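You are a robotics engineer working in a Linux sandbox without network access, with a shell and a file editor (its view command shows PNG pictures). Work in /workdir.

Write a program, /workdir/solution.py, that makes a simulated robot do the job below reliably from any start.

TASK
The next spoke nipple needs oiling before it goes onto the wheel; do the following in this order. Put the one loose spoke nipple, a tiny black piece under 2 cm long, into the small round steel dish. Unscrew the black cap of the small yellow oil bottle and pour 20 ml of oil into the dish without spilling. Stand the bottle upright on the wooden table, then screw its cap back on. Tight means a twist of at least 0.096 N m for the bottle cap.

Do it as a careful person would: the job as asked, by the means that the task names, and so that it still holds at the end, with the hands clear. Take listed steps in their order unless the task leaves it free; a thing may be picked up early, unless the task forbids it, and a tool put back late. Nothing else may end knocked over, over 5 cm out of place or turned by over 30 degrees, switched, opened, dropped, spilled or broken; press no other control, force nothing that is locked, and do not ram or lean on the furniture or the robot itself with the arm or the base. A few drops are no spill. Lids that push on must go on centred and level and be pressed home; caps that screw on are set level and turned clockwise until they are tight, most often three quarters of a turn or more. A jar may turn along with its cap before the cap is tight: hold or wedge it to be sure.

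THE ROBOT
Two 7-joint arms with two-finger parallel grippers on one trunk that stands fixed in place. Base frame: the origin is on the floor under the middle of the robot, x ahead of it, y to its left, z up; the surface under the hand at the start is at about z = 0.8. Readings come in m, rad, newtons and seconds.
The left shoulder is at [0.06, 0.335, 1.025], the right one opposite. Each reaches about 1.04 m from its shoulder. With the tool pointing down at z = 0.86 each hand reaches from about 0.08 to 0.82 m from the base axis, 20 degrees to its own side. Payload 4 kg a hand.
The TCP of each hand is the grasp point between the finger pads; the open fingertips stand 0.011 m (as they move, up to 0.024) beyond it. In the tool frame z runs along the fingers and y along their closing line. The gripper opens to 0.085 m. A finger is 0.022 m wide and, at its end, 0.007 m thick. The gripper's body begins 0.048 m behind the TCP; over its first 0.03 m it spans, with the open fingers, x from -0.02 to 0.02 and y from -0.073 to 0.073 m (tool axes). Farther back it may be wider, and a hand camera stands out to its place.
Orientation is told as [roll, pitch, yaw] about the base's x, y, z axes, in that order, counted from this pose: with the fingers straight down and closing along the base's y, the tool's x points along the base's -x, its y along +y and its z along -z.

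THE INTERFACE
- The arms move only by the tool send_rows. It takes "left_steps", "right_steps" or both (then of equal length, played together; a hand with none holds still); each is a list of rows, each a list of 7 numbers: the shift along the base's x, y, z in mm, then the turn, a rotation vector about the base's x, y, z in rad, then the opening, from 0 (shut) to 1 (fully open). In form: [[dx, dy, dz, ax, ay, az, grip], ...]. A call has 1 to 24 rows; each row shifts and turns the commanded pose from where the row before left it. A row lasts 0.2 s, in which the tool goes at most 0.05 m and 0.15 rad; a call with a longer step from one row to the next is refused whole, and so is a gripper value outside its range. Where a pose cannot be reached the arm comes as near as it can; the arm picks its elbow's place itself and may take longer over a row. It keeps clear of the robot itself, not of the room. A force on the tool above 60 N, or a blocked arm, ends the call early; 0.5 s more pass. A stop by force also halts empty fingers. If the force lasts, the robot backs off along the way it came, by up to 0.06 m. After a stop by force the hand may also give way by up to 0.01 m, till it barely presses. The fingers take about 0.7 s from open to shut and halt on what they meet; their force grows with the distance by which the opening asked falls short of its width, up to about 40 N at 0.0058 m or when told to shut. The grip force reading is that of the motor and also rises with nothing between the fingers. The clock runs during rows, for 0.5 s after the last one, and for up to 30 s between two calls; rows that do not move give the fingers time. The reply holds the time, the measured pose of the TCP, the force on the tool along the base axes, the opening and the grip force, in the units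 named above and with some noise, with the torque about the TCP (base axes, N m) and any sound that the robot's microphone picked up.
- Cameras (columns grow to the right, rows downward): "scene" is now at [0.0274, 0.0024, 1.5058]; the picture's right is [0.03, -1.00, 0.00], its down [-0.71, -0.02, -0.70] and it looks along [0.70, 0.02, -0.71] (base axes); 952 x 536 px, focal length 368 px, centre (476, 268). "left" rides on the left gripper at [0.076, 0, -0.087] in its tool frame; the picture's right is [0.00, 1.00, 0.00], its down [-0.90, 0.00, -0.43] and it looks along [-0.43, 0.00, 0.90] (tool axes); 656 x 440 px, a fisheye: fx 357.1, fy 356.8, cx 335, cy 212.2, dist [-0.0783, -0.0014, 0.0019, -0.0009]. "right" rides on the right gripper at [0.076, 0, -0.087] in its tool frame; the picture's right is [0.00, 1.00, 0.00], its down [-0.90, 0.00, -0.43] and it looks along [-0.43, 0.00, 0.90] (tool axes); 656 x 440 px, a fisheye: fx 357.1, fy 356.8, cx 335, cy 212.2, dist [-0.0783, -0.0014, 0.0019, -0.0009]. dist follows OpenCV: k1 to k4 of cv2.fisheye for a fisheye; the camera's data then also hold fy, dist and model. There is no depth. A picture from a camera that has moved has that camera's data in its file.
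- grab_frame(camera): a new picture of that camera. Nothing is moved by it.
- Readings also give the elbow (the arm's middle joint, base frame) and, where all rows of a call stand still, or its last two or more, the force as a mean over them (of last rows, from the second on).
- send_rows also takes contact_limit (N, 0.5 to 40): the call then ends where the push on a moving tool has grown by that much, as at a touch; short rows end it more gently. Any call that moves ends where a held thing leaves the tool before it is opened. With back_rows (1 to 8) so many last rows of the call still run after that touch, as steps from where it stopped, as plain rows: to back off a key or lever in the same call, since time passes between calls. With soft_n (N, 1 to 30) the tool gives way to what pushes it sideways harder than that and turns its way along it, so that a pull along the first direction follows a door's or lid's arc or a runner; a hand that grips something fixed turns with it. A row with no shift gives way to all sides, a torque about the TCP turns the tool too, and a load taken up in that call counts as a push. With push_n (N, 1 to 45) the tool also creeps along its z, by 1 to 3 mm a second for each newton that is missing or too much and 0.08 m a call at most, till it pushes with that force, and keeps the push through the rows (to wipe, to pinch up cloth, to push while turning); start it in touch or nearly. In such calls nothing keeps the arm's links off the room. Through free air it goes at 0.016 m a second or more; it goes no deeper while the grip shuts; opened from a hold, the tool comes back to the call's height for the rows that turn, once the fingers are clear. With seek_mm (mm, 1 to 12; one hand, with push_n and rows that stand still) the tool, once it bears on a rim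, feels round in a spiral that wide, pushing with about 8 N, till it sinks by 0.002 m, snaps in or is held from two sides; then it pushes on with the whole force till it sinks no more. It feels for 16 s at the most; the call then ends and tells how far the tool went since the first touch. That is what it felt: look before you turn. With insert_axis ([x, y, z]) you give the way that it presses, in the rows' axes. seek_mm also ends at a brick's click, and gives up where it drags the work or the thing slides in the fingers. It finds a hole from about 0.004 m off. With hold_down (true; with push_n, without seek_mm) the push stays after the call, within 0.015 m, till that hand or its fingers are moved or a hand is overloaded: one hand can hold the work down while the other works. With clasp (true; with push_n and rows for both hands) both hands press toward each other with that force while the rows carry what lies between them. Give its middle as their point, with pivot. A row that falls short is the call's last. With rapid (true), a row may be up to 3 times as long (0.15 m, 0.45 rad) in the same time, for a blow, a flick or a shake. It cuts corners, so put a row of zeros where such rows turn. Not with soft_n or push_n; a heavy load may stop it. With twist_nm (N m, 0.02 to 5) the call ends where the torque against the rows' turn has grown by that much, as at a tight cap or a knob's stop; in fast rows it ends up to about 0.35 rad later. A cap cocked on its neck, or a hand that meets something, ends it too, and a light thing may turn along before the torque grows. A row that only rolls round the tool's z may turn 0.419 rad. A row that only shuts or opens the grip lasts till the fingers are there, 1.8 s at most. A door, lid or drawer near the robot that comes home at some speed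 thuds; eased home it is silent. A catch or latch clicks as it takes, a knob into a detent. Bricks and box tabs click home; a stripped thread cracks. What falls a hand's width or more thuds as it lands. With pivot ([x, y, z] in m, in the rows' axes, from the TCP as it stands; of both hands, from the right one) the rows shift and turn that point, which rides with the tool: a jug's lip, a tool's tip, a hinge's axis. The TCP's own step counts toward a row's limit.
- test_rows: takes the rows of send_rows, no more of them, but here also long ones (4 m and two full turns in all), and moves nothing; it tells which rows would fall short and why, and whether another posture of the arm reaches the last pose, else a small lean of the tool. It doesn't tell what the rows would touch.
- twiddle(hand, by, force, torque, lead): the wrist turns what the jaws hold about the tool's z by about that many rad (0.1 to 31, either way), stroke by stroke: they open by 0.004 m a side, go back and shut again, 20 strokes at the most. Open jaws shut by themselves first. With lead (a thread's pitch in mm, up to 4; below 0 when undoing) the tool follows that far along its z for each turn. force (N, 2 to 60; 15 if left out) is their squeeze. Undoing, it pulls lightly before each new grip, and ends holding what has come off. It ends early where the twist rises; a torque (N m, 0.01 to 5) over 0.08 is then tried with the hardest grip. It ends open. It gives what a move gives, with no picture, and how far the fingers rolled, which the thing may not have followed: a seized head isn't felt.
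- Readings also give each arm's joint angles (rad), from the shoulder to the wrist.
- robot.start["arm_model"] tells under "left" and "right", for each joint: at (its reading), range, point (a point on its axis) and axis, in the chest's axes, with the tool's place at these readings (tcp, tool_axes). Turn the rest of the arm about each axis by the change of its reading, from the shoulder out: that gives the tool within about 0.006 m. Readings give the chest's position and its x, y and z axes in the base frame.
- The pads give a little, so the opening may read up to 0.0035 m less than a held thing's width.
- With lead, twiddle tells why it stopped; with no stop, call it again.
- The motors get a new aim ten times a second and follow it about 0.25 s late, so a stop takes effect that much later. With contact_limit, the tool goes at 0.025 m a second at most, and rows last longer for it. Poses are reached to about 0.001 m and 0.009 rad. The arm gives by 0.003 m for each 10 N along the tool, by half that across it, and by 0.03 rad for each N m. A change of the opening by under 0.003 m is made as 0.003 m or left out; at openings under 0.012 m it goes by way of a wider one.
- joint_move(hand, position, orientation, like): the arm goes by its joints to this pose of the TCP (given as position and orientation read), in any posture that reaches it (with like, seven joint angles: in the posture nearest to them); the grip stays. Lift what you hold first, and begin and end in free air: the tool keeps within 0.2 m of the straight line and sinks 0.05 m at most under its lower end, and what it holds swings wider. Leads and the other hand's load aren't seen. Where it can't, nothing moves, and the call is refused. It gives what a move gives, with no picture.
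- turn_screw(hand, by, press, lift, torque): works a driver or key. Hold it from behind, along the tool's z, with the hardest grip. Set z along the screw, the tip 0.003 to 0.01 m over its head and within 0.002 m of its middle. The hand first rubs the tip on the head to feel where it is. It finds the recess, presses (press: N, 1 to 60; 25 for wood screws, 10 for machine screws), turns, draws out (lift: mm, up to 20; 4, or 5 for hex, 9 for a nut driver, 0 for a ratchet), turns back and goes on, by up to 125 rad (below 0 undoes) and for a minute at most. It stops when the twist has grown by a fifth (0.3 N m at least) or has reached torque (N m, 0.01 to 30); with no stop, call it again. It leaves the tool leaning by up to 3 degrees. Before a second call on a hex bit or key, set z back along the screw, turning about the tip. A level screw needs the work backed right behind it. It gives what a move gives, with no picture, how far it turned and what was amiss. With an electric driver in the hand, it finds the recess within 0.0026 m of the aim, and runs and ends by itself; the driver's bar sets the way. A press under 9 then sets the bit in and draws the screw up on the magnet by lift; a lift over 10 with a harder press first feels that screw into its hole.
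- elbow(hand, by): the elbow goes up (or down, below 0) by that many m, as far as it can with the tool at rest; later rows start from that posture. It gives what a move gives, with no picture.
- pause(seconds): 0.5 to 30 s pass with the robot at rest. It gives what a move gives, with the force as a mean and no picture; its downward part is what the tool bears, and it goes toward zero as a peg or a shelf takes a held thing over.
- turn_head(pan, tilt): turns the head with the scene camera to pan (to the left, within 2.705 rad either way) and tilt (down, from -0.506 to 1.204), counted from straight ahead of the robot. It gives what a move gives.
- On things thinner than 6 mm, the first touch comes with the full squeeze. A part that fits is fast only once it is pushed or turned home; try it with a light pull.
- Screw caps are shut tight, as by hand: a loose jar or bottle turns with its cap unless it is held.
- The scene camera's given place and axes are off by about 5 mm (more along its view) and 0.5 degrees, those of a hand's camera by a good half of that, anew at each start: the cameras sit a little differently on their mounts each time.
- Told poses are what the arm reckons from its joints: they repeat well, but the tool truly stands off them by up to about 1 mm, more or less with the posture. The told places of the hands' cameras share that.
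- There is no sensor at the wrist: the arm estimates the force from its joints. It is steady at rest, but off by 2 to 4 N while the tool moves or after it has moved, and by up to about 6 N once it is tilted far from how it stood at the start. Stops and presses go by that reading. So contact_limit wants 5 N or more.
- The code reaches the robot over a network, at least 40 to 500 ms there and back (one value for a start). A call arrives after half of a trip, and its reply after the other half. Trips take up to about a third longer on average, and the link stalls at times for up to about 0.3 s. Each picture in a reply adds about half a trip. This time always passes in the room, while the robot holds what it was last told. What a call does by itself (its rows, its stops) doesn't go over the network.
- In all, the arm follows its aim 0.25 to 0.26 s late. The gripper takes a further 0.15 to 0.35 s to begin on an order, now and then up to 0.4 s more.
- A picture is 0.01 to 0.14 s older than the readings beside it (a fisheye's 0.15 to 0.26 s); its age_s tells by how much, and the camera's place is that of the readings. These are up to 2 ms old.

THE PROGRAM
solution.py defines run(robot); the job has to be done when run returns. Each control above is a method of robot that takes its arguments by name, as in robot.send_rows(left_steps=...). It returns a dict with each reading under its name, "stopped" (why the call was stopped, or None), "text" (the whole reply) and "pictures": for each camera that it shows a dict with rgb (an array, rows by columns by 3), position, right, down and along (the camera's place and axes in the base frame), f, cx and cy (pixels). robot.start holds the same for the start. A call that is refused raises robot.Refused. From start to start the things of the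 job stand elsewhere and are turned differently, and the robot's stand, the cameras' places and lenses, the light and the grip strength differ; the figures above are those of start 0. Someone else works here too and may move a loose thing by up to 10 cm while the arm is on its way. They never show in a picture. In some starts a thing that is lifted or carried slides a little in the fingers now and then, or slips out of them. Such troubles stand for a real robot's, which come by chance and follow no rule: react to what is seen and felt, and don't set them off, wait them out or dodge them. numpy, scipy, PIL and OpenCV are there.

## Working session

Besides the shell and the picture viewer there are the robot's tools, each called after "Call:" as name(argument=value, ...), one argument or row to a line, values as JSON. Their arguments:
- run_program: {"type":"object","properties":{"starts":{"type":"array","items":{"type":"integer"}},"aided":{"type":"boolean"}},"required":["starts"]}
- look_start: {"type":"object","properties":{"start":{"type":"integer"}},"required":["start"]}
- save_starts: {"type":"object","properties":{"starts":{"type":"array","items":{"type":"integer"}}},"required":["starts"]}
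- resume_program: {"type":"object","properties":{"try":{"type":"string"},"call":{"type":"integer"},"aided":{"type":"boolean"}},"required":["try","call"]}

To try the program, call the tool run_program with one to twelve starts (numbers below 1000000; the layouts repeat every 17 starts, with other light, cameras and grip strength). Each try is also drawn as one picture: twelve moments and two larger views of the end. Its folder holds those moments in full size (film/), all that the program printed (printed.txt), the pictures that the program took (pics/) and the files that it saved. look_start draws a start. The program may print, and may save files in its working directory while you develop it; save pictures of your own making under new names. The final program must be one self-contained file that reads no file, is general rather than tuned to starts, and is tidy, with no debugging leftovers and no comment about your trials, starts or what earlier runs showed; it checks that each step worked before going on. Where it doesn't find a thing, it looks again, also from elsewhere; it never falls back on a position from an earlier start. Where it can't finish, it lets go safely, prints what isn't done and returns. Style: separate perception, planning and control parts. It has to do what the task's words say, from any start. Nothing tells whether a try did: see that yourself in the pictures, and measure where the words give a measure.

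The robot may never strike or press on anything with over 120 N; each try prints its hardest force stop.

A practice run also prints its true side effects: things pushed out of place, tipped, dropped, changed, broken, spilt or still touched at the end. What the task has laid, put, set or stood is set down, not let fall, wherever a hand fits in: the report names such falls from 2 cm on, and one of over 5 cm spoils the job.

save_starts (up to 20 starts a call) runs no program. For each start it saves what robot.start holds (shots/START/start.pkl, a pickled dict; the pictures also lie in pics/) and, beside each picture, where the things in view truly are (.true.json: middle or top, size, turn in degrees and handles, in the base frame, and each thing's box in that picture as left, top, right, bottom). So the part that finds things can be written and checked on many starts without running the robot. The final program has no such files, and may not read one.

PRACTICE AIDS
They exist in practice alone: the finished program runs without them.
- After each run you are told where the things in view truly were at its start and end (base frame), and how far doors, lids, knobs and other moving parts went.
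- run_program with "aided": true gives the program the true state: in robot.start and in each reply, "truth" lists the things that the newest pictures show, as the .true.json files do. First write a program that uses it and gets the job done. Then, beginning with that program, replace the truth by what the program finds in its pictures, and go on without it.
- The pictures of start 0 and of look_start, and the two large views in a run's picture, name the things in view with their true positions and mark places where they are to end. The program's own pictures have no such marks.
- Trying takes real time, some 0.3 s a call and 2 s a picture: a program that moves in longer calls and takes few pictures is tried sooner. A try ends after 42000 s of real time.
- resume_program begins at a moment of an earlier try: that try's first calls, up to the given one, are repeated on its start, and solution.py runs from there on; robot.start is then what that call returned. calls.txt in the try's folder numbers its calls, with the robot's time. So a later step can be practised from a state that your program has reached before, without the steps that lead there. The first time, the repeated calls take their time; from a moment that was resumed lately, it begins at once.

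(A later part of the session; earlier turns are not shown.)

View /tmp/a.png

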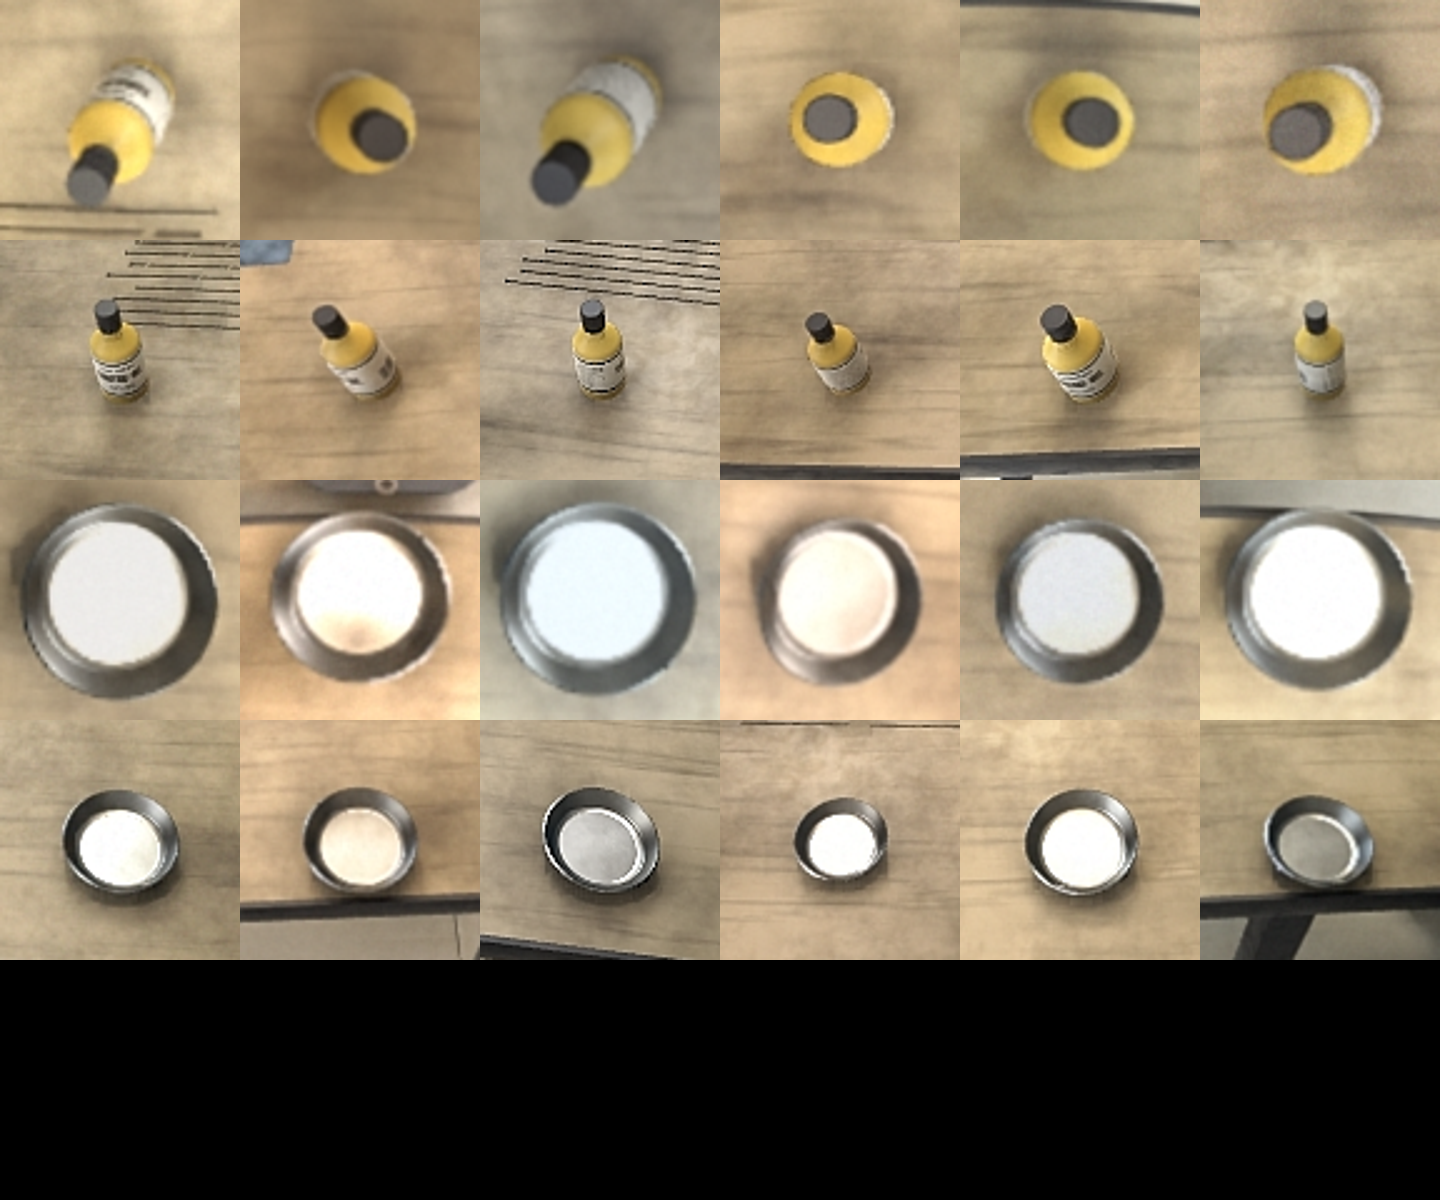

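```bash
mkdir -p /workdir/dev && cd /workdir/dev && cat > lib0.py <<'EOF'
import numpy as np, time, pickle
from scipy.spatial.transform import Rotation as Rot
R0 = np.array([[-1.,0,0],[0,1,0],[0,0,-1]])
def rot_of(rpy): return Rot.from_euler('xyz', rpy).as_matrix() @ R0
def rpy_of(R): return Rot.from_matrix(R @ R0.T).as_euler('xyz')
def Rz(a): return Rot.from_rotvec([0,0,a]).as_matrix()
def Ry(a): return Rot.from_rotvec([0,a,0]).as_matrix()
def Rx(a): return Rot.from_rotvec([a,0,0]).as_matrix()
class B:
    def __init__(s, robot):
        s.r=robot; s.last=dict(robot.start); s.grip={h:min(1,robot.start[h+'_grip_width']/0.085) for h in ('left','right')}
        s.truth={}
        s.note(robot.start)
    def note(s, rep):
        s.last.update(rep)
        for t in rep.get('truth',[]) or []:
            if isinstance(t,dict): s.truth[t['name']]=t
        return rep
    def pose(s,h): return np.array(s.last[h+'_position']), rot_of(s.last[h+'_orientation'])
    def rows(s,h,p,R=None,grip=None,step=0.04,turn=0.14,n=None):
        p0,Rc=s.pose(h)
        d=np.array(p)-p0
        w=np.zeros(3) if R is None else Rot.from_matrix(R@Rc.T).as_rotvec()
        if grip is not None: s.grip[h]=grip
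        n=n or max(1,int(np.ceil(max(np.linalg.norm(d)/step,np.linalg.norm(w)/turn))))
        return [list(map(float,[*(d/n*1000),*(w/n),s.grip[h]]))]*n
    def move(s,h,p,R=None,grip=None,step=0.04,turn=0.14,**kw):
        rows=s.rows(h,p,R,grip,step,turn)
        for i in range(0,len(rows),24):
            rep=s.note(s.r.send_rows(**{h+'_steps':rows[i:i+24]},**kw))
            if rep['stopped']: print('STOP',rep['stopped']); break
        return rep
    def setgrip(s,h,g,n=2):
        s.grip[h]=g
        return s.note(s.r.send_rows(**{h+'_steps':[[0,0,0,0,0,0,g]]*n}))
    def show(s,h,tag=''):
        L=s.last
        print(tag,'t',L['t'],L[h+'_position'],L[h+'_orientation'],'F',L[h+'_wrist_force'],'T',L[h+'_torque'],'w',L[h+'_grip_width'],'gf',L[h+'_grasp_force'],'q',L[h+'_joint angles'])
EOF
cat > e1.py <<'EOF'
def run(robot):
    b=B(robot)
    print([a for a in dir(robot) if not a.startswith('_')])
    print('truth',robot.start.get('truth'))
    rep=b.move('right',[0.53,-0.171,0.95],R0)
    print(rep['text']); print({k:v for k,v in rep.items() if k not in('text','pictures')}); print(list(rep['pictures']))
    rep=robot.grab_frame(camera='right'); print(rep['text']); print({k:v for k,v in rep.items() if k not in('text','pictures')}); print(list(rep['pictures']))
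    rep=b.move('right',[0.557,-0.171,0.87],R0,grip=0.3); b.show('right')
    robot.grab_frame(camera='right')
    b.move('right',[0.557,-0.25,0.86],R0,grip=0.3)
    for g in (0.3,0.15,0.0):
        b.setgrip('right',g); b.show('right','grip')
        rep=b.move('right',[0.557,-0.25,0.81],R0,step=0.002,contact_limit=6); b.show('right','touch'); print(rep['text'])
        rep=b.note(robot.pause(seconds=1)); b.show('right','pause')
        b.move('right',[0.557,-0.25,0.84],R0); b.show('right','up')
    b.move('right',[0.5,-0.15,0.95],R0,grip=1)
    b.move('right',[0.424,-0.035,0.90],R0)
    robot.grab_frame(camera='right')
    for i in range(3):
        rep=b.note(robot.pause(seconds=3)); b.show('right','pause')
    print(rep['text'])
    rep=robot.test_rows(left_steps=[[0,0,0,0,0,-3.14,1]]); print(rep['text'], list(rep))
    rep=robot.test_rows(left_steps=[[0,0,0,0,0,3.14,1]]); print(rep['text'], list(rep))
    rep=robot.turn_head(pan=0,tilt=1.0); print(rep['text'], list(rep['pictures']))
EOF
cat lib0.py e1.py > ../solution.py
```

```text
(no output)
```

Call:
run_program(
  starts=[2],
  aided=true,
)

```text
start 2: the program ran to its end; ended at 43 s after 26 calls; force stops 0; side effects: none; picture: runs/002_start2/film.png
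truly, at the start (base frame, m): spoke nipple middle [0.557, -0.171, 0.803], turned -91.0 degrees; nipple dish middle [0.424, -0.035, 0.811], turned -44.0 degrees; oil bottle middle [0.534, 0.206, 0.846], turned -78.0 degrees; lacing table top [0.69, 0.02, 0.8], turned -90.0 degrees; bottle cap middle [0.534, 0.206, 0.888], turned -78.0 degrees; spoke middle [0.598, 0.094, 0.802], turned 176.0 degrees; spoke middle [0.612, 0.084, 0.802], turned 4.0 degrees; spoke middle [0.639, 0.068, 0.802], turned 4.0 degrees; spoke middle [0.626, 0.085, 0.802], turned 177.0 degrees; spoke middle [0.667, 0.079, 0.802], turned 4.0 degrees; spoke middle [0.654, 0.097, 0.802], turned 5.0 degrees; spoke middle [0.681, 0.086, 0.802], turned 177.0 degrees; shop rag middle [0.675, 0.502, 0.801], its own corners [[0.571, 0.544, 0.801], [0.572, 0.544, 0.803], [0.771, 0.553, 0.802], [0.77, 0.555, 0.801]], 52% lying open; spoke middle [0.695, 0.078, 0.802], turned 177.0 degrees; spoke middle [0.71, 0.072, 0.802], turned 178.0 degrees; spoke middle [0.724, 0.074, 0.802], turned 178.0 degrees
truly, at the end (base frame, m): spoke nipple middle [0.557, -0.171, 0.803], turned -91.0 degrees; nipple dish middle [0.424, -0.035, 0.811], turned -44.0 degrees; oil bottle middle [0.534, 0.206, 0.846], turned -78.0 degrees; lacing table top [0.69, 0.02, 0.8], turned -90.0 degrees; spoke middle [0.598, 0.094, 0.802], turned 176.0 degrees; spoke middle [0.612, 0.084, 0.802], turned 4.0 degrees; bottle cap middle [0.534, 0.206, 0.888], turned -78.0 degrees; spoke middle [0.626, 0.085, 0.802], turned 177.0 degrees; spoke middle [0.639, 0.068, 0.802], turned 4.0 degrees; spoke middle [0.654, 0.097, 0.802], turned 5.0 degrees; spoke middle [0.667, 0.079, 0.802], turned 4.0 degrees; spoke middle [0.681, 0.086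, 0.802], turned 177.0 degrees; spoke middle [0.695, 0.078, 0.802], turned 177.0 degrees; spoke middle [0.71, 0.072, 0.802], turned 178.0 degrees; spoke middle [0.724, 0.074, 0.802], turned 178.0 degrees; spoke middle [0.736, 0.082, 0.802], turned 178.0 degrees
] T [-0.39, -0.1, -0.02] w 0.0 gf 26.9 q [-0.129, 0.738, -0.48, 1.583, 0.408, 0.922, 2.655]
pause t 34.4 [0.4243, -0.0353, 0.9003] [0.004, 0.0, -0.002] F [0.9, 1.4, 0.4] T [-0.38, -0.14, 0.01] w 0.0851 gf 0.1 q [0.319, 0.593, -0.555, 1.642, 0.354, 1.007, 2.15]
pause t 38.0 [0.4243, -0.0352, 0.9002] [0.004, 0.0, -0.002] F [0.8, 1.4, 0.4] T [-0.38, -0.14, 0.02] w 0.0851 gf 0.0 q [0.319, 0.593, -0.555, 1.642, 0.354, 1.007, 2.15]
pause t 41.7 [0.4243, -0.0352, 0.9003] [0.004, 0.0, -0.002] F [0.7, 1.5, 0.4] T [-0.39, -0.16, 0.01] w 0.0851 gf 0.0 q [0.319, 0.593, -0.555, 1.642, 0.354, 1.007, 2.15]
t: 41.7
left_position: [0.449, 0.3054, 1.1078]
left_orientation: [0.002, -0.002, 0.0]
left_wrist_force: [0.6, -0.1, 0.5]
left_mean force: [0.58, -0.03, 0.49]
left_torque: [0.16, 0.15, 0.05]
left_grip_width: 0.0851
left_grasp_force: 0.0
left_joint angles: [-0.78, 0.429, -1.299, 1.431, 0.415, 1.587, 2.656]
left_elbow: [0.1742, 0.4568, 1.41]
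right_position: [0.4243, -0.0352, 0.9003]
right_orientation: [0.004, 0.0, -0.002]
right_wrist_force: [0.7, 1.5, 0.4]
right_mean force: [0.79, 1.41, 0.37]
right_torque: [-0.39, -0.16, 0.01]
right_grip_width: 0.0851
right_grasp_force: 0.0
right_joint angles: [0.319, 0.593, -0.555, 1.642, 0.354, 1.007, 2.15]
right_elbow: [0.2831, -0.2629, 1.375]
chest position: [0.0002, 0.0001, 1.0249]
chest axes: [[1.0, 0.0, 0.0], [0.0, 1.0, 0.0], [0.0, 0.0, 1.0]]
head pan, tilt: [0.045, 0.871]
left hand would fall short: row 1 (row 1: joint 6, 7 at its end (1 is at the shoulder); short by 0.002 m and 2.112 rad; another posture of the arm reaches the last pose) ['stopped', 'text', 'left hand would fall short', 'truth', 'pictures']
every row is in reach ['stopped', 'text', 'every row is in reach', 'truth', 'pictures']
t: 43.3
left_position: [0.449, 0.3054, 1.1078]
left_orientation: [0.002, -0.002, 0.0]
left_wrist_force: [0.6, -0.1, 0.6]
left_torque: [0.16, 0.13, 0.05]
left_grip_width: 0.0851
left_grasp_force: 0.1
left_joint angles: [-0.78, 0.429, -1.299, 1.431, 0.415, 1.587, 2.656]
left_elbow: [0.1742, 0.4568, 1.41]
right_position: [0.4243, -0.0352, 0.9002]
right_orientation: [0.004, 0.0, -0.002]
right_wrist_force: [0.8, 1.4, 0.4]
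right_torque: [-0.37, -0.15, 0.0]
right_grip_width: 0.0851
right_grasp_force: 0.1
right_joint angles: [0.319, 0.593, -0.555, 1.642, 0.354, 1.007, 2.15]
right_elbow: [0.2831, -0.2629, 1.375]
chest position: [0.0002, 0.0001, 1.0249]
chest axes: [[1.0, 0.0, 0.0], [0.0, 1.0, 0.0], [0.0, 0.0, 1.0]]
head pan, tilt: [0.002, 0.998] []
```

```bash
cd /workdir; ls runs/002_start2 runs/002_start2/*/; cut -c1-700 runs/002_start2/printed.txt | head -90 | grep -v -E "^(left_|chest|head|right_(elbow|joint))"; cat runs/002_start2/calls.txt | cut -c1-200
```

```text
runs/002_start2:
calls.txt
film
film.png
pics
printed.txt
solution.py

runs/002_start2/film/:
00_0s.png
01_5s.png
02_5s.png
03_11s.png
04_18s.png
05_25s.png
06_25s.png
07_30s.png
08_38s.png
09_43s.png
10_43s.png
11_43s.png

runs/002_start2/pics/:
000_left.json
000_left.png
000_right.json
000_right.png
000_scene.json
000_scene.png
002_right.json
002_right.png
004_right.json
004_right.png
025_right.json
025_right.png
['Refused', 'start']
truth [{'name': 'spoke nipple', 'centre': [0.557, -0.171, 0.803], 'size': [0.006, 0.006, 0.016], 'yaw': -91.0, 'tilt': 83, 'foot_top_z': [0.797, 0.808]}, {'name': 'nipple dish', 'centre': [0.424, -0.035, 0.811], 'size': [0.084, 0.082, 0.021], 'yaw': -44.0, 'tilt': 0, 'foot_top_z': [0.8, 0.821]}, {'name': 'oil bottle', 'centre': [0.534, 0.206, 0.846], 'size': [0.038, 0.038, 0.093], 'yaw': -78.0, 'tilt': 0, 'foot_top_z': [0.8, 0.893]}, {'name': 'lacing table', 'top': [0.69, 0.02, 0.8], 'size': [1.22, 0.7], 'yaw': -90.0}, {'name': 'bottle cap', 'centre': [0.534, 0.206, 0.888], 'size': [0.018, 0.018, 0.016], 'yaw': -78.0, 'tilt': 0, 'foot_top_z': [0.88, 0.896]}, {'name': 'spoke', 'centre': [0.59
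t: 1.6
right_position: [0.5303, -0.1711, 0.9496]
right_orientation: [0.0, 0.002, 0.0]
right_wrist_force: [0.6, 0.8, -1.1]
right_torque: [-0.26, -0.13, 0.03]
right_grip_width: 0.0851
right_grasp_force: 0.0
right joints allow a turn about the tool's z of: [6.283, -1.047]
{'stopped': None, 't': 1.6, 'left_position': [0.4489, 0.3054, 1.1079], 'left_orientation': [0.002, -0.002, -0.002], 'left_wrist_force': [-0.2, 0.0, 0.0], 'left_torque': [-0.01, -0.1, -0.02], 'left_grip_width': 0.0851, 'left_grasp_force': 0.0, 'left_joint angles': [-0.782, 0.429, -1.3, 1.431, 0.415, 1.587, 2.656], 'left_elbow': [0.1728, 0.4572, 1.4102], 'right_position': [0.5303, -0.1711, 0.9496], 'right_orientation': [0.0, 0.002, 0.0], 'right_wrist_force': [0.6, 0.8, -1.1], 'right_torque': [-0.26, -0.13, 0.03], 'right_grip_width': 0.0851, 'right_grasp_force': 0.0, 'right_joint angles': [0.002, 0.586, -0.531, 1.459, 0.305, 1.182, 2.566], 'right_elbow': [0.29, -0.336, 1.3771], "right joints al
[]
taken
{'stopped': None, 'taken': '', 'truth': [{'name': 'spoke nipple', 'centre': [0.557, -0.171, 0.803], 'size': [0.006, 0.006, 0.016], 'yaw': -91.0, 'tilt': 83, 'foot_top_z': [0.797, 0.808]}, {'name': 'nipple dish', 'centre': [0.424, -0.035, 0.811], 'size': [0.084, 0.082, 0.021], 'yaw': -44.0, 'tilt': 0, 'foot_top_z': [0.8, 0.821]}, {'name': 'oil bottle', 'centre': [0.534, 0.206, 0.846], 'size': [0.038, 0.038, 0.093], 'yaw': -78.0, 'tilt': 0, 'foot_top_z': [0.8, 0.893]}, {'name': 'lacing table', 'top': [0.69, 0.02, 0.8], 'size': [1.22, 0.7], 'yaw': -90.0}, {'name': 'bottle cap', 'centre': [0.534, 0.206, 0.888], 'size': [0.018, 0.018, 0.016], 'yaw': -78.0, 'tilt': 0, 'foot_top_z': [0.88, 0.896]},
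['right']
 t 3.7 [0.5568, -0.1706, 0.8708] [0.0, -0.006, 0.0] F [-0.7, 0.7, 0.1] T [-0.25, -0.38, 0.02] w 0.0257 gf 0.2 q [0.026, 0.726, -0.489, 1.485, 0.377, 1.021, 2.534]
grip t 6.3 [0.5571, -0.2504, 0.8598] [-0.002, 0.003, -0.002] F [0.3, 2.4, -0.7] T [-0.41, -0.1, 0.02] w 0.0257 gf 0.0 q [-0.141, 0.712, -0.499, 1.559, 0.389, 0.974, 2.663]
STOP stopped in row 21 (right hand): the force on the tool changed by as much as was asked; the commanded pose now lies on the row's line, as far along as the tool got
touch t 11.0 [0.5565, -0.2501, 0.8239] [-0.002, 0.003, 0.0] F [-0.7, 0.2, 0.9] T [-0.28, -0.25, 0.04] w 0.0257 gf 0.0 q [-0.119, 0.761, -0.459, 1.595, 0.407, 0.885, 2.649]
t: 11.0
right_position: [0.5565, -0.2501, 0.8239]
right_orientation: [-0.002, 0.003, 0.0]
right_wrist_force: [-0.7, 0.2, 0.9]
right_torque: [-0.28, -0.25, 0.04]
right_grip_width: 0.0257
right_grasp_force: 0.0
right joints allow a turn about the tool's z of: [6.283, -0.873]
stopped in row 21 (right hand): the force on the tool changed by as much as was asked; the commanded pose now lies on the row's line, as far along as the tool got
pause t 12.7 [0.5566, -0.2501, 0.8239] [-0.002, 0.003, 0.0] F [-0.5, 0.5, 0.5] T [-0.3, -0.25, 0.03] w 0.0257 gf 0.0 q [-0.119, 0.761, -0.459, 1.595, 0.407, 0.885, 2.649]
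up t 13.6 [0.5571, -0.2505, 0.8405] [-0.002, -0.005, -0.002] F [0.0, 0.9, -0.3] T [-0.27, -0.19, -0.04] w 0.0257 gf 0.0 q [-0.127, 0.733, -0.471, 1.588, 0.398, 0.913, 2.655]
grip t 15.0 [0.5572, -0.2503, 0.8404] [-0.002, -0.005, -0.002] F [0.1, 0.9, -0.3] T [-0.27, -0.17, -0.03] w 0.0129 gf 0.1 q [-0.127, 0.733, -0.471, 1.588, 0.398, 0.913, 2.655]
STOP stopped in row 11 (right hand): the force on the tool changed by as much as was asked; the commanded pose now lies on the row's line, as far along as the tool got
touch t 18.1 [0.5578, -0.2502, 0.8244] [0.003, 0.0, 0.0] F [0.0, 0.9, -1.6] T [-0.23, -0.19, 0.04] w 0.0129 gf 0.1 q [-0.126, 0.761, -0.466, 1.597, 0.408, 0.881, 2.649]
t: 18.1
right_position: [0.5578, -0.2502, 0.8244]
right_orientation: [0.003, 0.0, 0.0]
right_wrist_force: [0.0, 0.9, -1.6]
right_torque: [-0.23, -0.19, 0.04]
right_grip_width: 0.0129
right_grasp_force: 0.1
right joints allow a turn about the tool's z of: [6.283, -0.873]
stopped in row 11 (right hand): the force on the tool changed by as much as was asked; the commanded pose now lies on the row's line, as far along as the tool got
pause t 19.8 [0.5579, -0.2502, 0.8244] [0.003, 0.0, 0.0] F [0.1, 1.0, -1.7] T [-0.22, -0.19, 0.05] w 0.0129 gf 0.1 q [-0.127, 0.761, -0.466, 1.595, 0.408, 0.881, 2.649]
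up t 20.6 [0.556, -0.2507, 0.8398] [0.003, 0.0, -0.002] F [1.0, 2.3, -1.3] T [-0.54, -0.16, -0.12] w 0.0125 gf 0.0 q [-0.136, 0.735, -0.48, 1.59, 0.398, 0.915, 2.658]
grip t 22.1 [0.5559, -0.2496, 0.8399] [0.003, 0.0, -0.002] F [1.0, 2.0, -1.2] T [-0.57, -0.08, -0.06] w 0.0 gf 26.7 q [-0.134, 0.735, -0.478, 1.588, 0.398, 0.915, 2.656]
STOP stopped in row 11 (right hand): the force on the tool changed by as much as was asked; the commanded pose now lies on the row's line, as far along as the tool got
touch t 24.9 [0.5571, -0.25, 0.824] [0.003, 0.0, 0.0] F [-0.8, 1.8, 0.3] T [-0.5, -0.26, -0.05] w 0.0 gf 26.7 q [-0.127, 0.763, -0.469, 1.599, 0.414, 0.881, 2.646]
t: 24.9
1 1.6 s send_rows
2 1.8 s grab_frame
3 3.7 s send_rows
4 3.9 s grab_frame
5 5.2 s send_rows
6 6.3 s send_rows
7 11.0 s send_rows
8 12.7 s pause
9 13.6 s send_rows
10 15.0 s send_rows
11 18.1 s send_rows
12 19.8 s pause
13 20.6 s send_rows
14 22.1 s send_rows
15 24.9 s send_rows
16 26.6 s pause
17 27.5 s send_rows
18 29.0 s send_rows
19 30.4 s send_rows
20 30.6 s grab_frame
21 34.4 s pause
22 38.0 s pause
23 41.7 s pause
24 41.9 s test_rows
25 42.0 s test_rows
26 43.3 s turn_head
```

```bash
cd /workdir; cat > dev/mont.py <<'EOF'
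import sys
from PIL import Image, ImageDraw
def mont(paths,out,cols=3,scale=1.0,crop=None):
    ims=[Image.open(p).convert('RGB') for p in paths]
    if crop: ims=[i.crop(crop) for i in ims]
    w=int(max(i.width for i in ims)*scale); h=int(max(i.height for i in ims)*scale)
    rows=(len(ims)+cols-1)//cols
    W=Image.new('RGB',(w*cols,h*rows))
    for k,(i,p) in enumerate(zip(ims,paths)):
        i=i.resize((int(i.width*scale),int(i.height*scale)),Image.BICUBIC)
        ImageDraw.Draw(i).text((3,3),p.split('/')[-1],fill=(255,0,255))
        W.paste(i,((k%cols)*w,(k//cols)*h))
    W.save(out)
if __name__=='__main__':
    import argparse
    a=argparse.ArgumentParser(); a.add_argument('paths',nargs='+'); a.add_argument('-o',default='/tmp/a.png'); a.add_argument('-c',type=int,default=3); a.add_argument('-s',type=float,default=1.0); a.add_argument('--crop')
    x=a.parse_args(); mont(x.paths,x.o,x.c,x.s,tuple(map(int,x.crop.split(','))) if x.crop else None)
EOF
python3 dev/mont.py runs/002_start2/pics/0{02,04,25}_right.png
```

```text
(no output)
```

View /tmp/a.png

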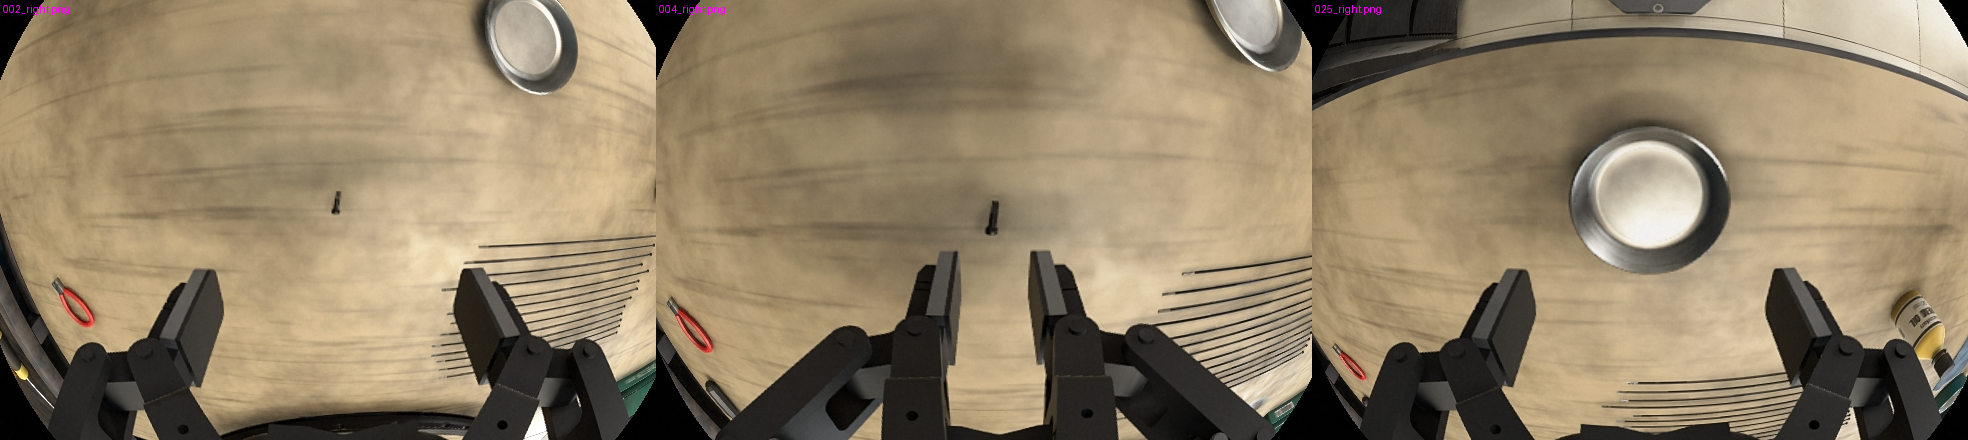

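```bash
cd /workdir/dev && cat >> lib0.py <<'EOF'
def side(psi,phi):
    z=np.array([np.cos(psi)*np.cos(phi),np.sin(psi)*np.cos(phi),-np.sin(phi)])
    x=np.array([np.cos(psi)*np.sin(phi),np.sin(psi)*np.sin(phi),np.cos(phi)])
    return np.column_stack([x,np.cross(z,x),z])
def tr(b,names=('oil bottle','bottle cap','spoke nipple','nipple dish')):
    for n in names: print('   ',b.truth.get(n))
def tail(rep): 
    return ' | '.join(l for l in rep['text'].split('\n') if not l.startswith(('left_','right_','chest','head','t:')))
EOF
cat > e2.py <<'EOF'
def run(robot):
    b=B(robot)
    N=np.array(b.truth['spoke nipple']['centre']); D=np.array(b.truth['nipple dish']['centre']); O=np.array(b.truth['oil bottle']['centre'])
    b.move('right',[N[0],N[1],0.85],R0,grip=0.25)
    b.move('right',[N[0],N[1],0.832],R0)
    b.move('right',[N[0],N[1],0.815],R0,step=0.002,contact_limit=6); b.show('right','touch')
    p,_=b.pose('right'); b.move('right',p+[0,0,0.001])
    b.note(robot.grab_frame(camera='right'))
    b.setgrip('right',0); b.show('right','closed')
    b.move('right',[N[0],N[1],0.88],R0,step=0.02); b.show('right','lifted')
    b.note(robot.grab_frame(camera='right')); tr(b)
    b.move('right',[D[0],D[1],0.88],R0,step=0.02)
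    b.move('right',[D[0],D[1],0.84],R0,step=0.02)
    b.move('right',[D[0],D[1],0.815],R0,step=0.002,contact_limit=5); b.show('right','dish touch')
    p,_=b.pose('right'); b.move('right',p+[0,0,0.001])
    b.setgrip('right',0.2)
    b.move('right',[D[0],D[1],0.88],R0,step=0.02)
    b.note(robot.grab_frame(camera='right')); tr(b)
    b.move('right',[D[0],D[1]-0.1,1.05],R0,grip=0.5)
    # left side grasp
    psi,phi=-np.pi/2,np.radians(15)
    R=side(psi,phi); g=np.array([O[0],O[1],0.84])-0.004*R[:,2]
    pre=g-0.09*R[:,2]
    b.move('left',[pre[0],pre[1],1.05],Rz(np.pi/2)@R0); b.show('left','yawed')
    b.move('left',[pre[0],pre[1],0.95],R); b.show('left','pitched')
    b.note(robot.grab_frame(camera='left'))
    b.move('left',pre,R,step=0.02); b.show('left','pre')
    b.note(robot.grab_frame(camera='left'))
    b.move('left',g,R,step=0.01); b.show('left','at')
    b.note(robot.grab_frame(camera='left'))
    b.setgrip('left',0); b.show('left','closed')
    b.note(robot.grab_frame(camera='left')); tr(b)
    b.note(robot.grab_frame(camera='scene'))
    b.move('right',[O[0],O[1]-0.1,1.0],R0); b.show('right','near')
    rep=b.move('right',[O[0],O[1],0.96],R0); b.show('right','over'); print(tail(rep))
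    b.note(robot.grab_frame(camera='right'))
    b.note(robot.grab_frame(camera='scene'))
    for a in (0.7,-1.57,-3.14,-4.7):
        rep=robot.test_rows(right_steps=[[0,0,0,0,0,a/2,0.35]]*2+[[0,0,-55,0,0,0,0.35]]); print(a,rep['text'])
    rep=robot.test_rows(right_steps=[[0,0,-55,0,0,0,0.35]]+[[0,0,0,0,0,-0.25,0.35]]*20); print(rep['text'])
EOF
cat lib0.py e2.py > ../solution.py
```

```text
(no output)
```

Call:
run_program(
  starts=[2],
  aided=true,
)

```text
start 2: the program ran to its end; ended at 42 s after 35 calls; force stops 0; side effects: spoke oil is still touched; picture: runs/003_start2/film.png
truly, at the start (base frame, m): spoke nipple middle [0.557, -0.171, 0.803], turned -91.0 degrees; nipple dish middle [0.424, -0.035, 0.811], turned -44.0 degrees; oil bottle middle [0.534, 0.206, 0.846], turned -78.0 degrees; lacing table top [0.69, 0.02, 0.8], turned -90.0 degrees; bottle cap middle [0.534, 0.206, 0.888], turned -78.0 degrees; spoke middle [0.598, 0.094, 0.802], turned 176.0 degrees; spoke middle [0.612, 0.084, 0.802], turned 4.0 degrees; spoke middle [0.639, 0.068, 0.802], turned 4.0 degrees; spoke middle [0.626, 0.085, 0.802], turned 177.0 degrees; spoke middle [0.667, 0.079, 0.802], turned 4.0 degrees; spoke middle [0.654, 0.097, 0.802], turned 5.0 degrees; spoke middle [0.681, 0.086, 0.802], turned 177.0 degrees; shop rag middle [0.675, 0.502, 0.801], its own corners [[0.571, 0.544, 0.801], [0.572, 0.544, 0.803], [0.771, 0.553, 0.802], [0.77, 0.555, 0.801]], 52% lying open; spoke middle [0.695, 0.078, 0.802], turned 177.0 degrees; spoke middle [0.71, 0.072, 0.802], turned 178.0 degrees; spoke middle [0.724, 0.074, 0.802], turned 178.0 degrees
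truly, at the end (base frame, m): spoke nipple middle [0.424, -0.03, 0.81], turned -95.0 degrees; nipple dish middle [0.424, -0.035, 0.811], turned -44.0 degrees; oil bottle middle [0.534, 0.205, 0.847], turned -78.0 degrees; lacing table top [0.69, 0.02, 0.8], turned -90.0 degrees; bottle cap middle [0.534, 0.205, 0.888], turned -78.0 degrees; spoke middle [0.598, 0.094, 0.802], turned 176.0 degrees; spoke middle [0.612, 0.084, 0.802], turned 4.0 degrees; spoke middle [0.626, 0.085, 0.802], turned 177.0 degrees; spoke middle [0.654, 0.097, 0.802], turned 5.0 degrees; spoke middle [0.639, 0.068, 0.802], turned 4.0 degrees; spoke middle [0.667, 0.079, 0.802], turned 4.0 degrees; spoke middle [0.681, 0.086, 0.802], turned 177.0 degrees; spoke middle [0.695, 0.078, 0.802], turned 177.0 degrees; spoke middle [0.71, 0.072, 0.802], turned 178.0 degrees; spoke middle [0.724, 0.074, 0.802], turned 178.0 degrees; spoke middle [0.736, 0.082, 0.802], turned 178.0 degrees
8], 'size': [0.018, 0.018, 0.016], 'yaw': -78.0, 'tilt': 0, 'foot_top_z': [0.88, 0.896]}
    {'name': 'spoke nipple', 'centre': [0.424, -0.03, 0.81], 'size': [0.006, 0.006, 0.016], 'yaw': -95.0, 'tilt': 83, 'foot_top_z': [0.804, 0.815]}
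    {'name': 'nipple dish', 'centre': [0.424, -0.035, 0.811], 'size': [0.084, 0.082, 0.021], 'yaw': -44.0, 'tilt': 0, 'foot_top_z': [0.8, 0.821]}
yawed t 24.2 [0.5343, 0.2965, 1.0499] [0.005, -0.001, 1.571] F [-0.9, 0.1, 0.6] T [-0.07, -0.04, 0.04] w 0.0851 gf 0.0 q [-0.372, 0.508, -0.749, 1.309, 0.34, 1.457, 1.22]
pitched t 27.0 [0.5345, 0.297, 0.9504] [0.002, 1.309, 1.579] F [3.3, -0.2, 1.5] T [0.62, 0.0, -0.33] w 0.0851 gf 0.1 q [-1.037, 1.269, -1.086, 1.478, -0.251, 1.204, 1.937]
pre t 28.9 [0.534, 0.2961, 0.8638] [-0.002, 1.316, 1.566] F [3.5, -1.4, 1.0] T [0.7, 0.08, -0.29] w 0.0851 gf 0.1 q [-1.009, 1.421, -1.016, 1.445, -0.178, 1.166, 2.037]
at t 31.6 [0.5342, 0.2104, 0.8419] [-0.002, 1.305, 1.572] F [3.2, 0.1, 0.8] T [0.53, 0.12, -0.36] w 0.0851 gf 0.1 q [-0.913, 1.457, -1.031, 1.585, -0.197, 0.916, 2.049]
closed t 34.3 [0.5336, 0.2106, 0.842] [-0.002, 1.305, 1.572] F [3.1, 0.0, 0.8] T [0.53, 0.11, -0.36] w 0.037 gf 32.6 q [-0.915, 1.456, -1.031, 1.587, -0.197, 0.916, 2.051]
    {'name': 'oil bottle', 'centre': [0.534, 0.206, 0.847], 'size': [0.038, 0.038, 0.093], 'yaw': -78.0, 'tilt': 0, 'foot_top_z': [0.8, 0.893]}
    {'name': 'bottle cap', 'centre': [0.534, 0.206, 0.888], 'size': [0.018, 0.018, 0.016], 'yaw': -78.0, 'tilt': 0, 'foot_top_z': [0.88, 0.896]}
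    {'name': 'spoke nipple', 'centre': [0.424, -0.03, 0.81], 'size': [0.006, 0.006, 0.016], 'yaw': -95.0, 'tilt': 83, 'foot_top_z': [0.804, 0.815]}
    {'name': 'nipple dish', 'centre': [0.424, -0.035, 0.811], 'size': [0.084, 0.082, 0.021], 'yaw': -44.0, 'tilt': 0, 'foot_top_z': [0.8, 0.821]}
near t 37.8 [0.5344, 0.1061, 1.0004] [0.004, 0.0, 0.0] F [-2.2, 0.7, 1.6] T [-0.3, -0.41, 0.08] w 0.0429 gf 0.1 q [0.609, 0.946, -0.524, 0.576, 0.417, 1.677, 2.255]
over t 40.0 [0.5329, 0.1713, 0.9712] [-0.002, -0.005, 0.0] F [-0.5, 0.6, -1.1] T [-0.09, -0.15, -0.18] w 0.0429 gf 0.1 q [0.801, 1.189, -0.431, 0.086, 0.424, 1.873, 2.306]
right hand out of reach, approached as far as the arm can: row 3 (row 3: joint 4 at its end (1 is at the shoulder); short by 0.037 m and 0.0 rad) | right joints allow a turn about the tool's z of: [5.236, -0.698]
0.7 every row is in reach
-1.57 every row is in reach
-3.14 every row is in reach
-4.7 every row is in reach
every row is in reach
```

```bash
cd /workdir; grep -v "^    {" runs/003_start2/printed.txt | head -8 | cut -c1-250; ls runs/003_start2/pics/*.png; python3 dev/mont.py $(ls runs/003_start2/pics/*.png | grep -v 000_ | grep -v scene) -s 0.9
```

```text
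STOP stopped in row 7 (right hand): the force on the tool changed by as much as was asked; the commanded pose now lies on the row's line, as far along as the tool got
touch t 5.1 [0.5573, -0.1706, 0.8242] [-0.002, -0.005, 0.002] F [-0.3, -0.5, 0.2] T [-0.25, -0.1, 0.09] w 0.0215 gf 0.1 q [0.037, 0.791, -0.466, 1.532, 0.421, 0.915, 2.501]
closed t 7.9 [0.5572, -0.1712, 0.8255] [0.005, -0.001, 0.002] F [-0.3, 0.5, 1.5] T [-0.22, -0.27, 0.13] w 0.0063 gf 32.5 q [0.03, 0.792, -0.473, 1.529, 0.414, 0.92, 2.51]
lifted t 9.2 [0.5571, -0.1705, 0.8801] [-0.004, 0.004, -0.007] F [1.7, 0.9, -0.6] T [-0.22, -0.08, -0.03] w 0.0063 gf 32.6 q [0.017, 0.721, -0.506, 1.463, 0.377, 1.059, 2.529]
STOP stopped in row 7 (right hand): the force on the tool changed by as much as was asked; the commanded pose now lies on the row's line, as far along as the tool got
dish touch t 15.5 [0.4245, -0.0346, 0.8326] [-0.003, 0.002, 0.0] F [-0.5, 1.6, 0.8] T [-0.37, -0.18, 0.13] w 0.0063 gf 31.8 q [0.372, 0.693, -0.482, 1.712, 0.41, 0.841, 2.105]
yawed t 24.2 [0.5343, 0.2965, 1.0499] [0.005, -0.001, 1.571] F [-0.9, 0.1, 0.6] T [-0.07, -0.04, 0.04] w 0.0851 gf 0.0 q [-0.372, 0.508, -0.749, 1.309, 0.34, 1.457, 1.22]
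pitched t 27.0 [0.5345, 0.297, 0.9504] [0.002, 1.309, 1.579] F [3.3, -0.2, 1.5] T [0.62, 0.0, -0.33] w 0.0851 gf 0.1 q [-1.037, 1.269, -1.086, 1.478, -0.251, 1.204, 1.937]
runs/003_start2/pics/000_left.png
runs/003_start2/pics/000_right.png
runs/003_start2/pics/000_scene.png
runs/003_start2/pics/006_right.png
runs/003_start2/pics/009_right.png
runs/003_start2/pics/018_right.png
runs/003_start2/pics/023_left.png
runs/003_start2/pics/025_left.png
runs/003_start2/pics/028_left.png
runs/003_start2/pics/030_left.png
runs/003_start2/pics/031_scene.png
runs/003_start2/pics/035_right.png
runs/003_start2/pics/036_scene.png
```

View /tmp/a.png

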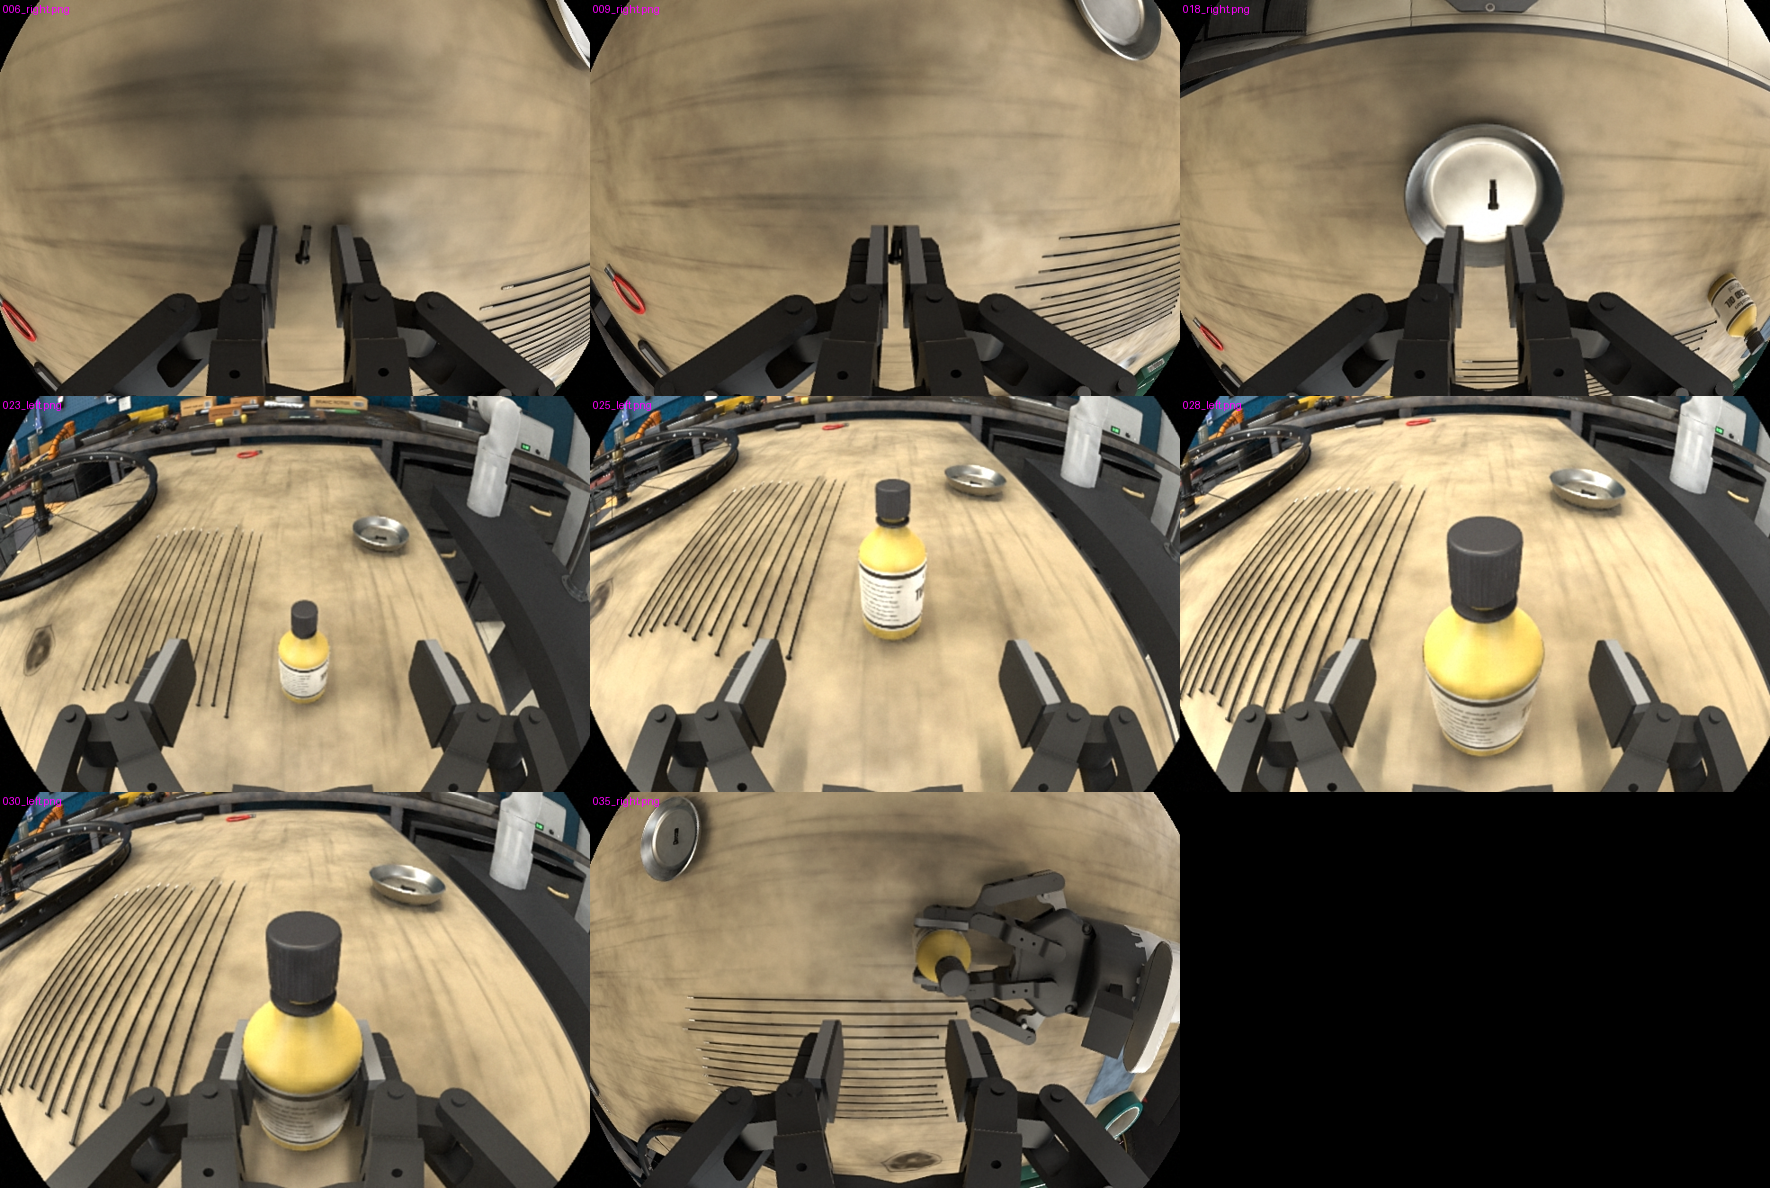

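```bash
cd /workdir/dev && sed -n 20,35p ../runs/003_start2/calls.txt && cat > e3.py <<'EOF'
def run(robot):
    b=B(robot); b.grip={'left':0,'right':0.5}
    b.show('left'); b.show('right')
    p,R=b.pose('left')
    R=side(-np.pi/2,np.radians(15))
    b.move('left',p+[0,0,0.03],R,step=0.01)
    W=np.array([0.48,0.09,0.842])
    b.move('left',W+[0,0.004,0.03],R,step=0.02)
    b.move('left',W+[0,0.004,0.004],R,step=0.01); b.show('left','above')
    b.move('left',W+[0,0.004,-0.006],R,step=0.001,contact_limit=5); b.show('left','down')
    b.note(robot.grab_frame(camera='left')); tr(b,['oil bottle','bottle cap'])
    C=np.array(b.truth['bottle cap']['centre'])
    rep=b.move('right',[C[0],C[1],0.97],R0,grip=0.4); b.show('right','over'); print(tail(rep))
    b.note(robot.grab_frame(camera='right'))
    rep=robot.test_rows(right_steps=[[0,0,-62,0,0,0,0.35]]+[[0,0,0,0,0,-0.25,0.35]]*20); print(rep['text'])
    rep=b.move('right',[C[0],C[1],0.93],R0,step=0.01); b.show('right','over'); print(tail(rep))
    b.note(robot.grab_frame(camera='left'))
    rep=b.move('right',[C[0],C[1],0.906],R0,step=0.005); b.show('right','at'); print(tail(rep))
    b.note(robot.grab_frame(camera='left'))
    b.note(robot.grab_frame(camera='right'))
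    b.note(robot.grab_frame(camera='scene'))
    rep=b.note(robot.twiddle(hand='right',by=-12,force=30,torque=0.5,lead=-2.5)); print(rep['text']); b.show('right'); b.show('left')
    b.note(robot.grab_frame(camera='left')); tr(b,['oil bottle','bottle cap'])
    b.note(robot.grab_frame(camera='right'))
EOF
cat lib0.py e3.py > ../solution.py
```

```text
20 28.9 s send_rows
21 29.1 s grab_frame
22 31.6 s send_rows
23 31.8 s grab_frame
24 34.3 s send_rows
25 34.4 s grab_frame
26 34.7 s grab_frame
27 37.8 s send_rows
28 40.0 s send_rows
29 40.2 s grab_frame
30 40.5 s grab_frame
31 40.7 s test_rows
32 40.9 s test_rows
33 41.1 s test_rows
34 41.3 s test_rows
35 41.4 s test_rows
```

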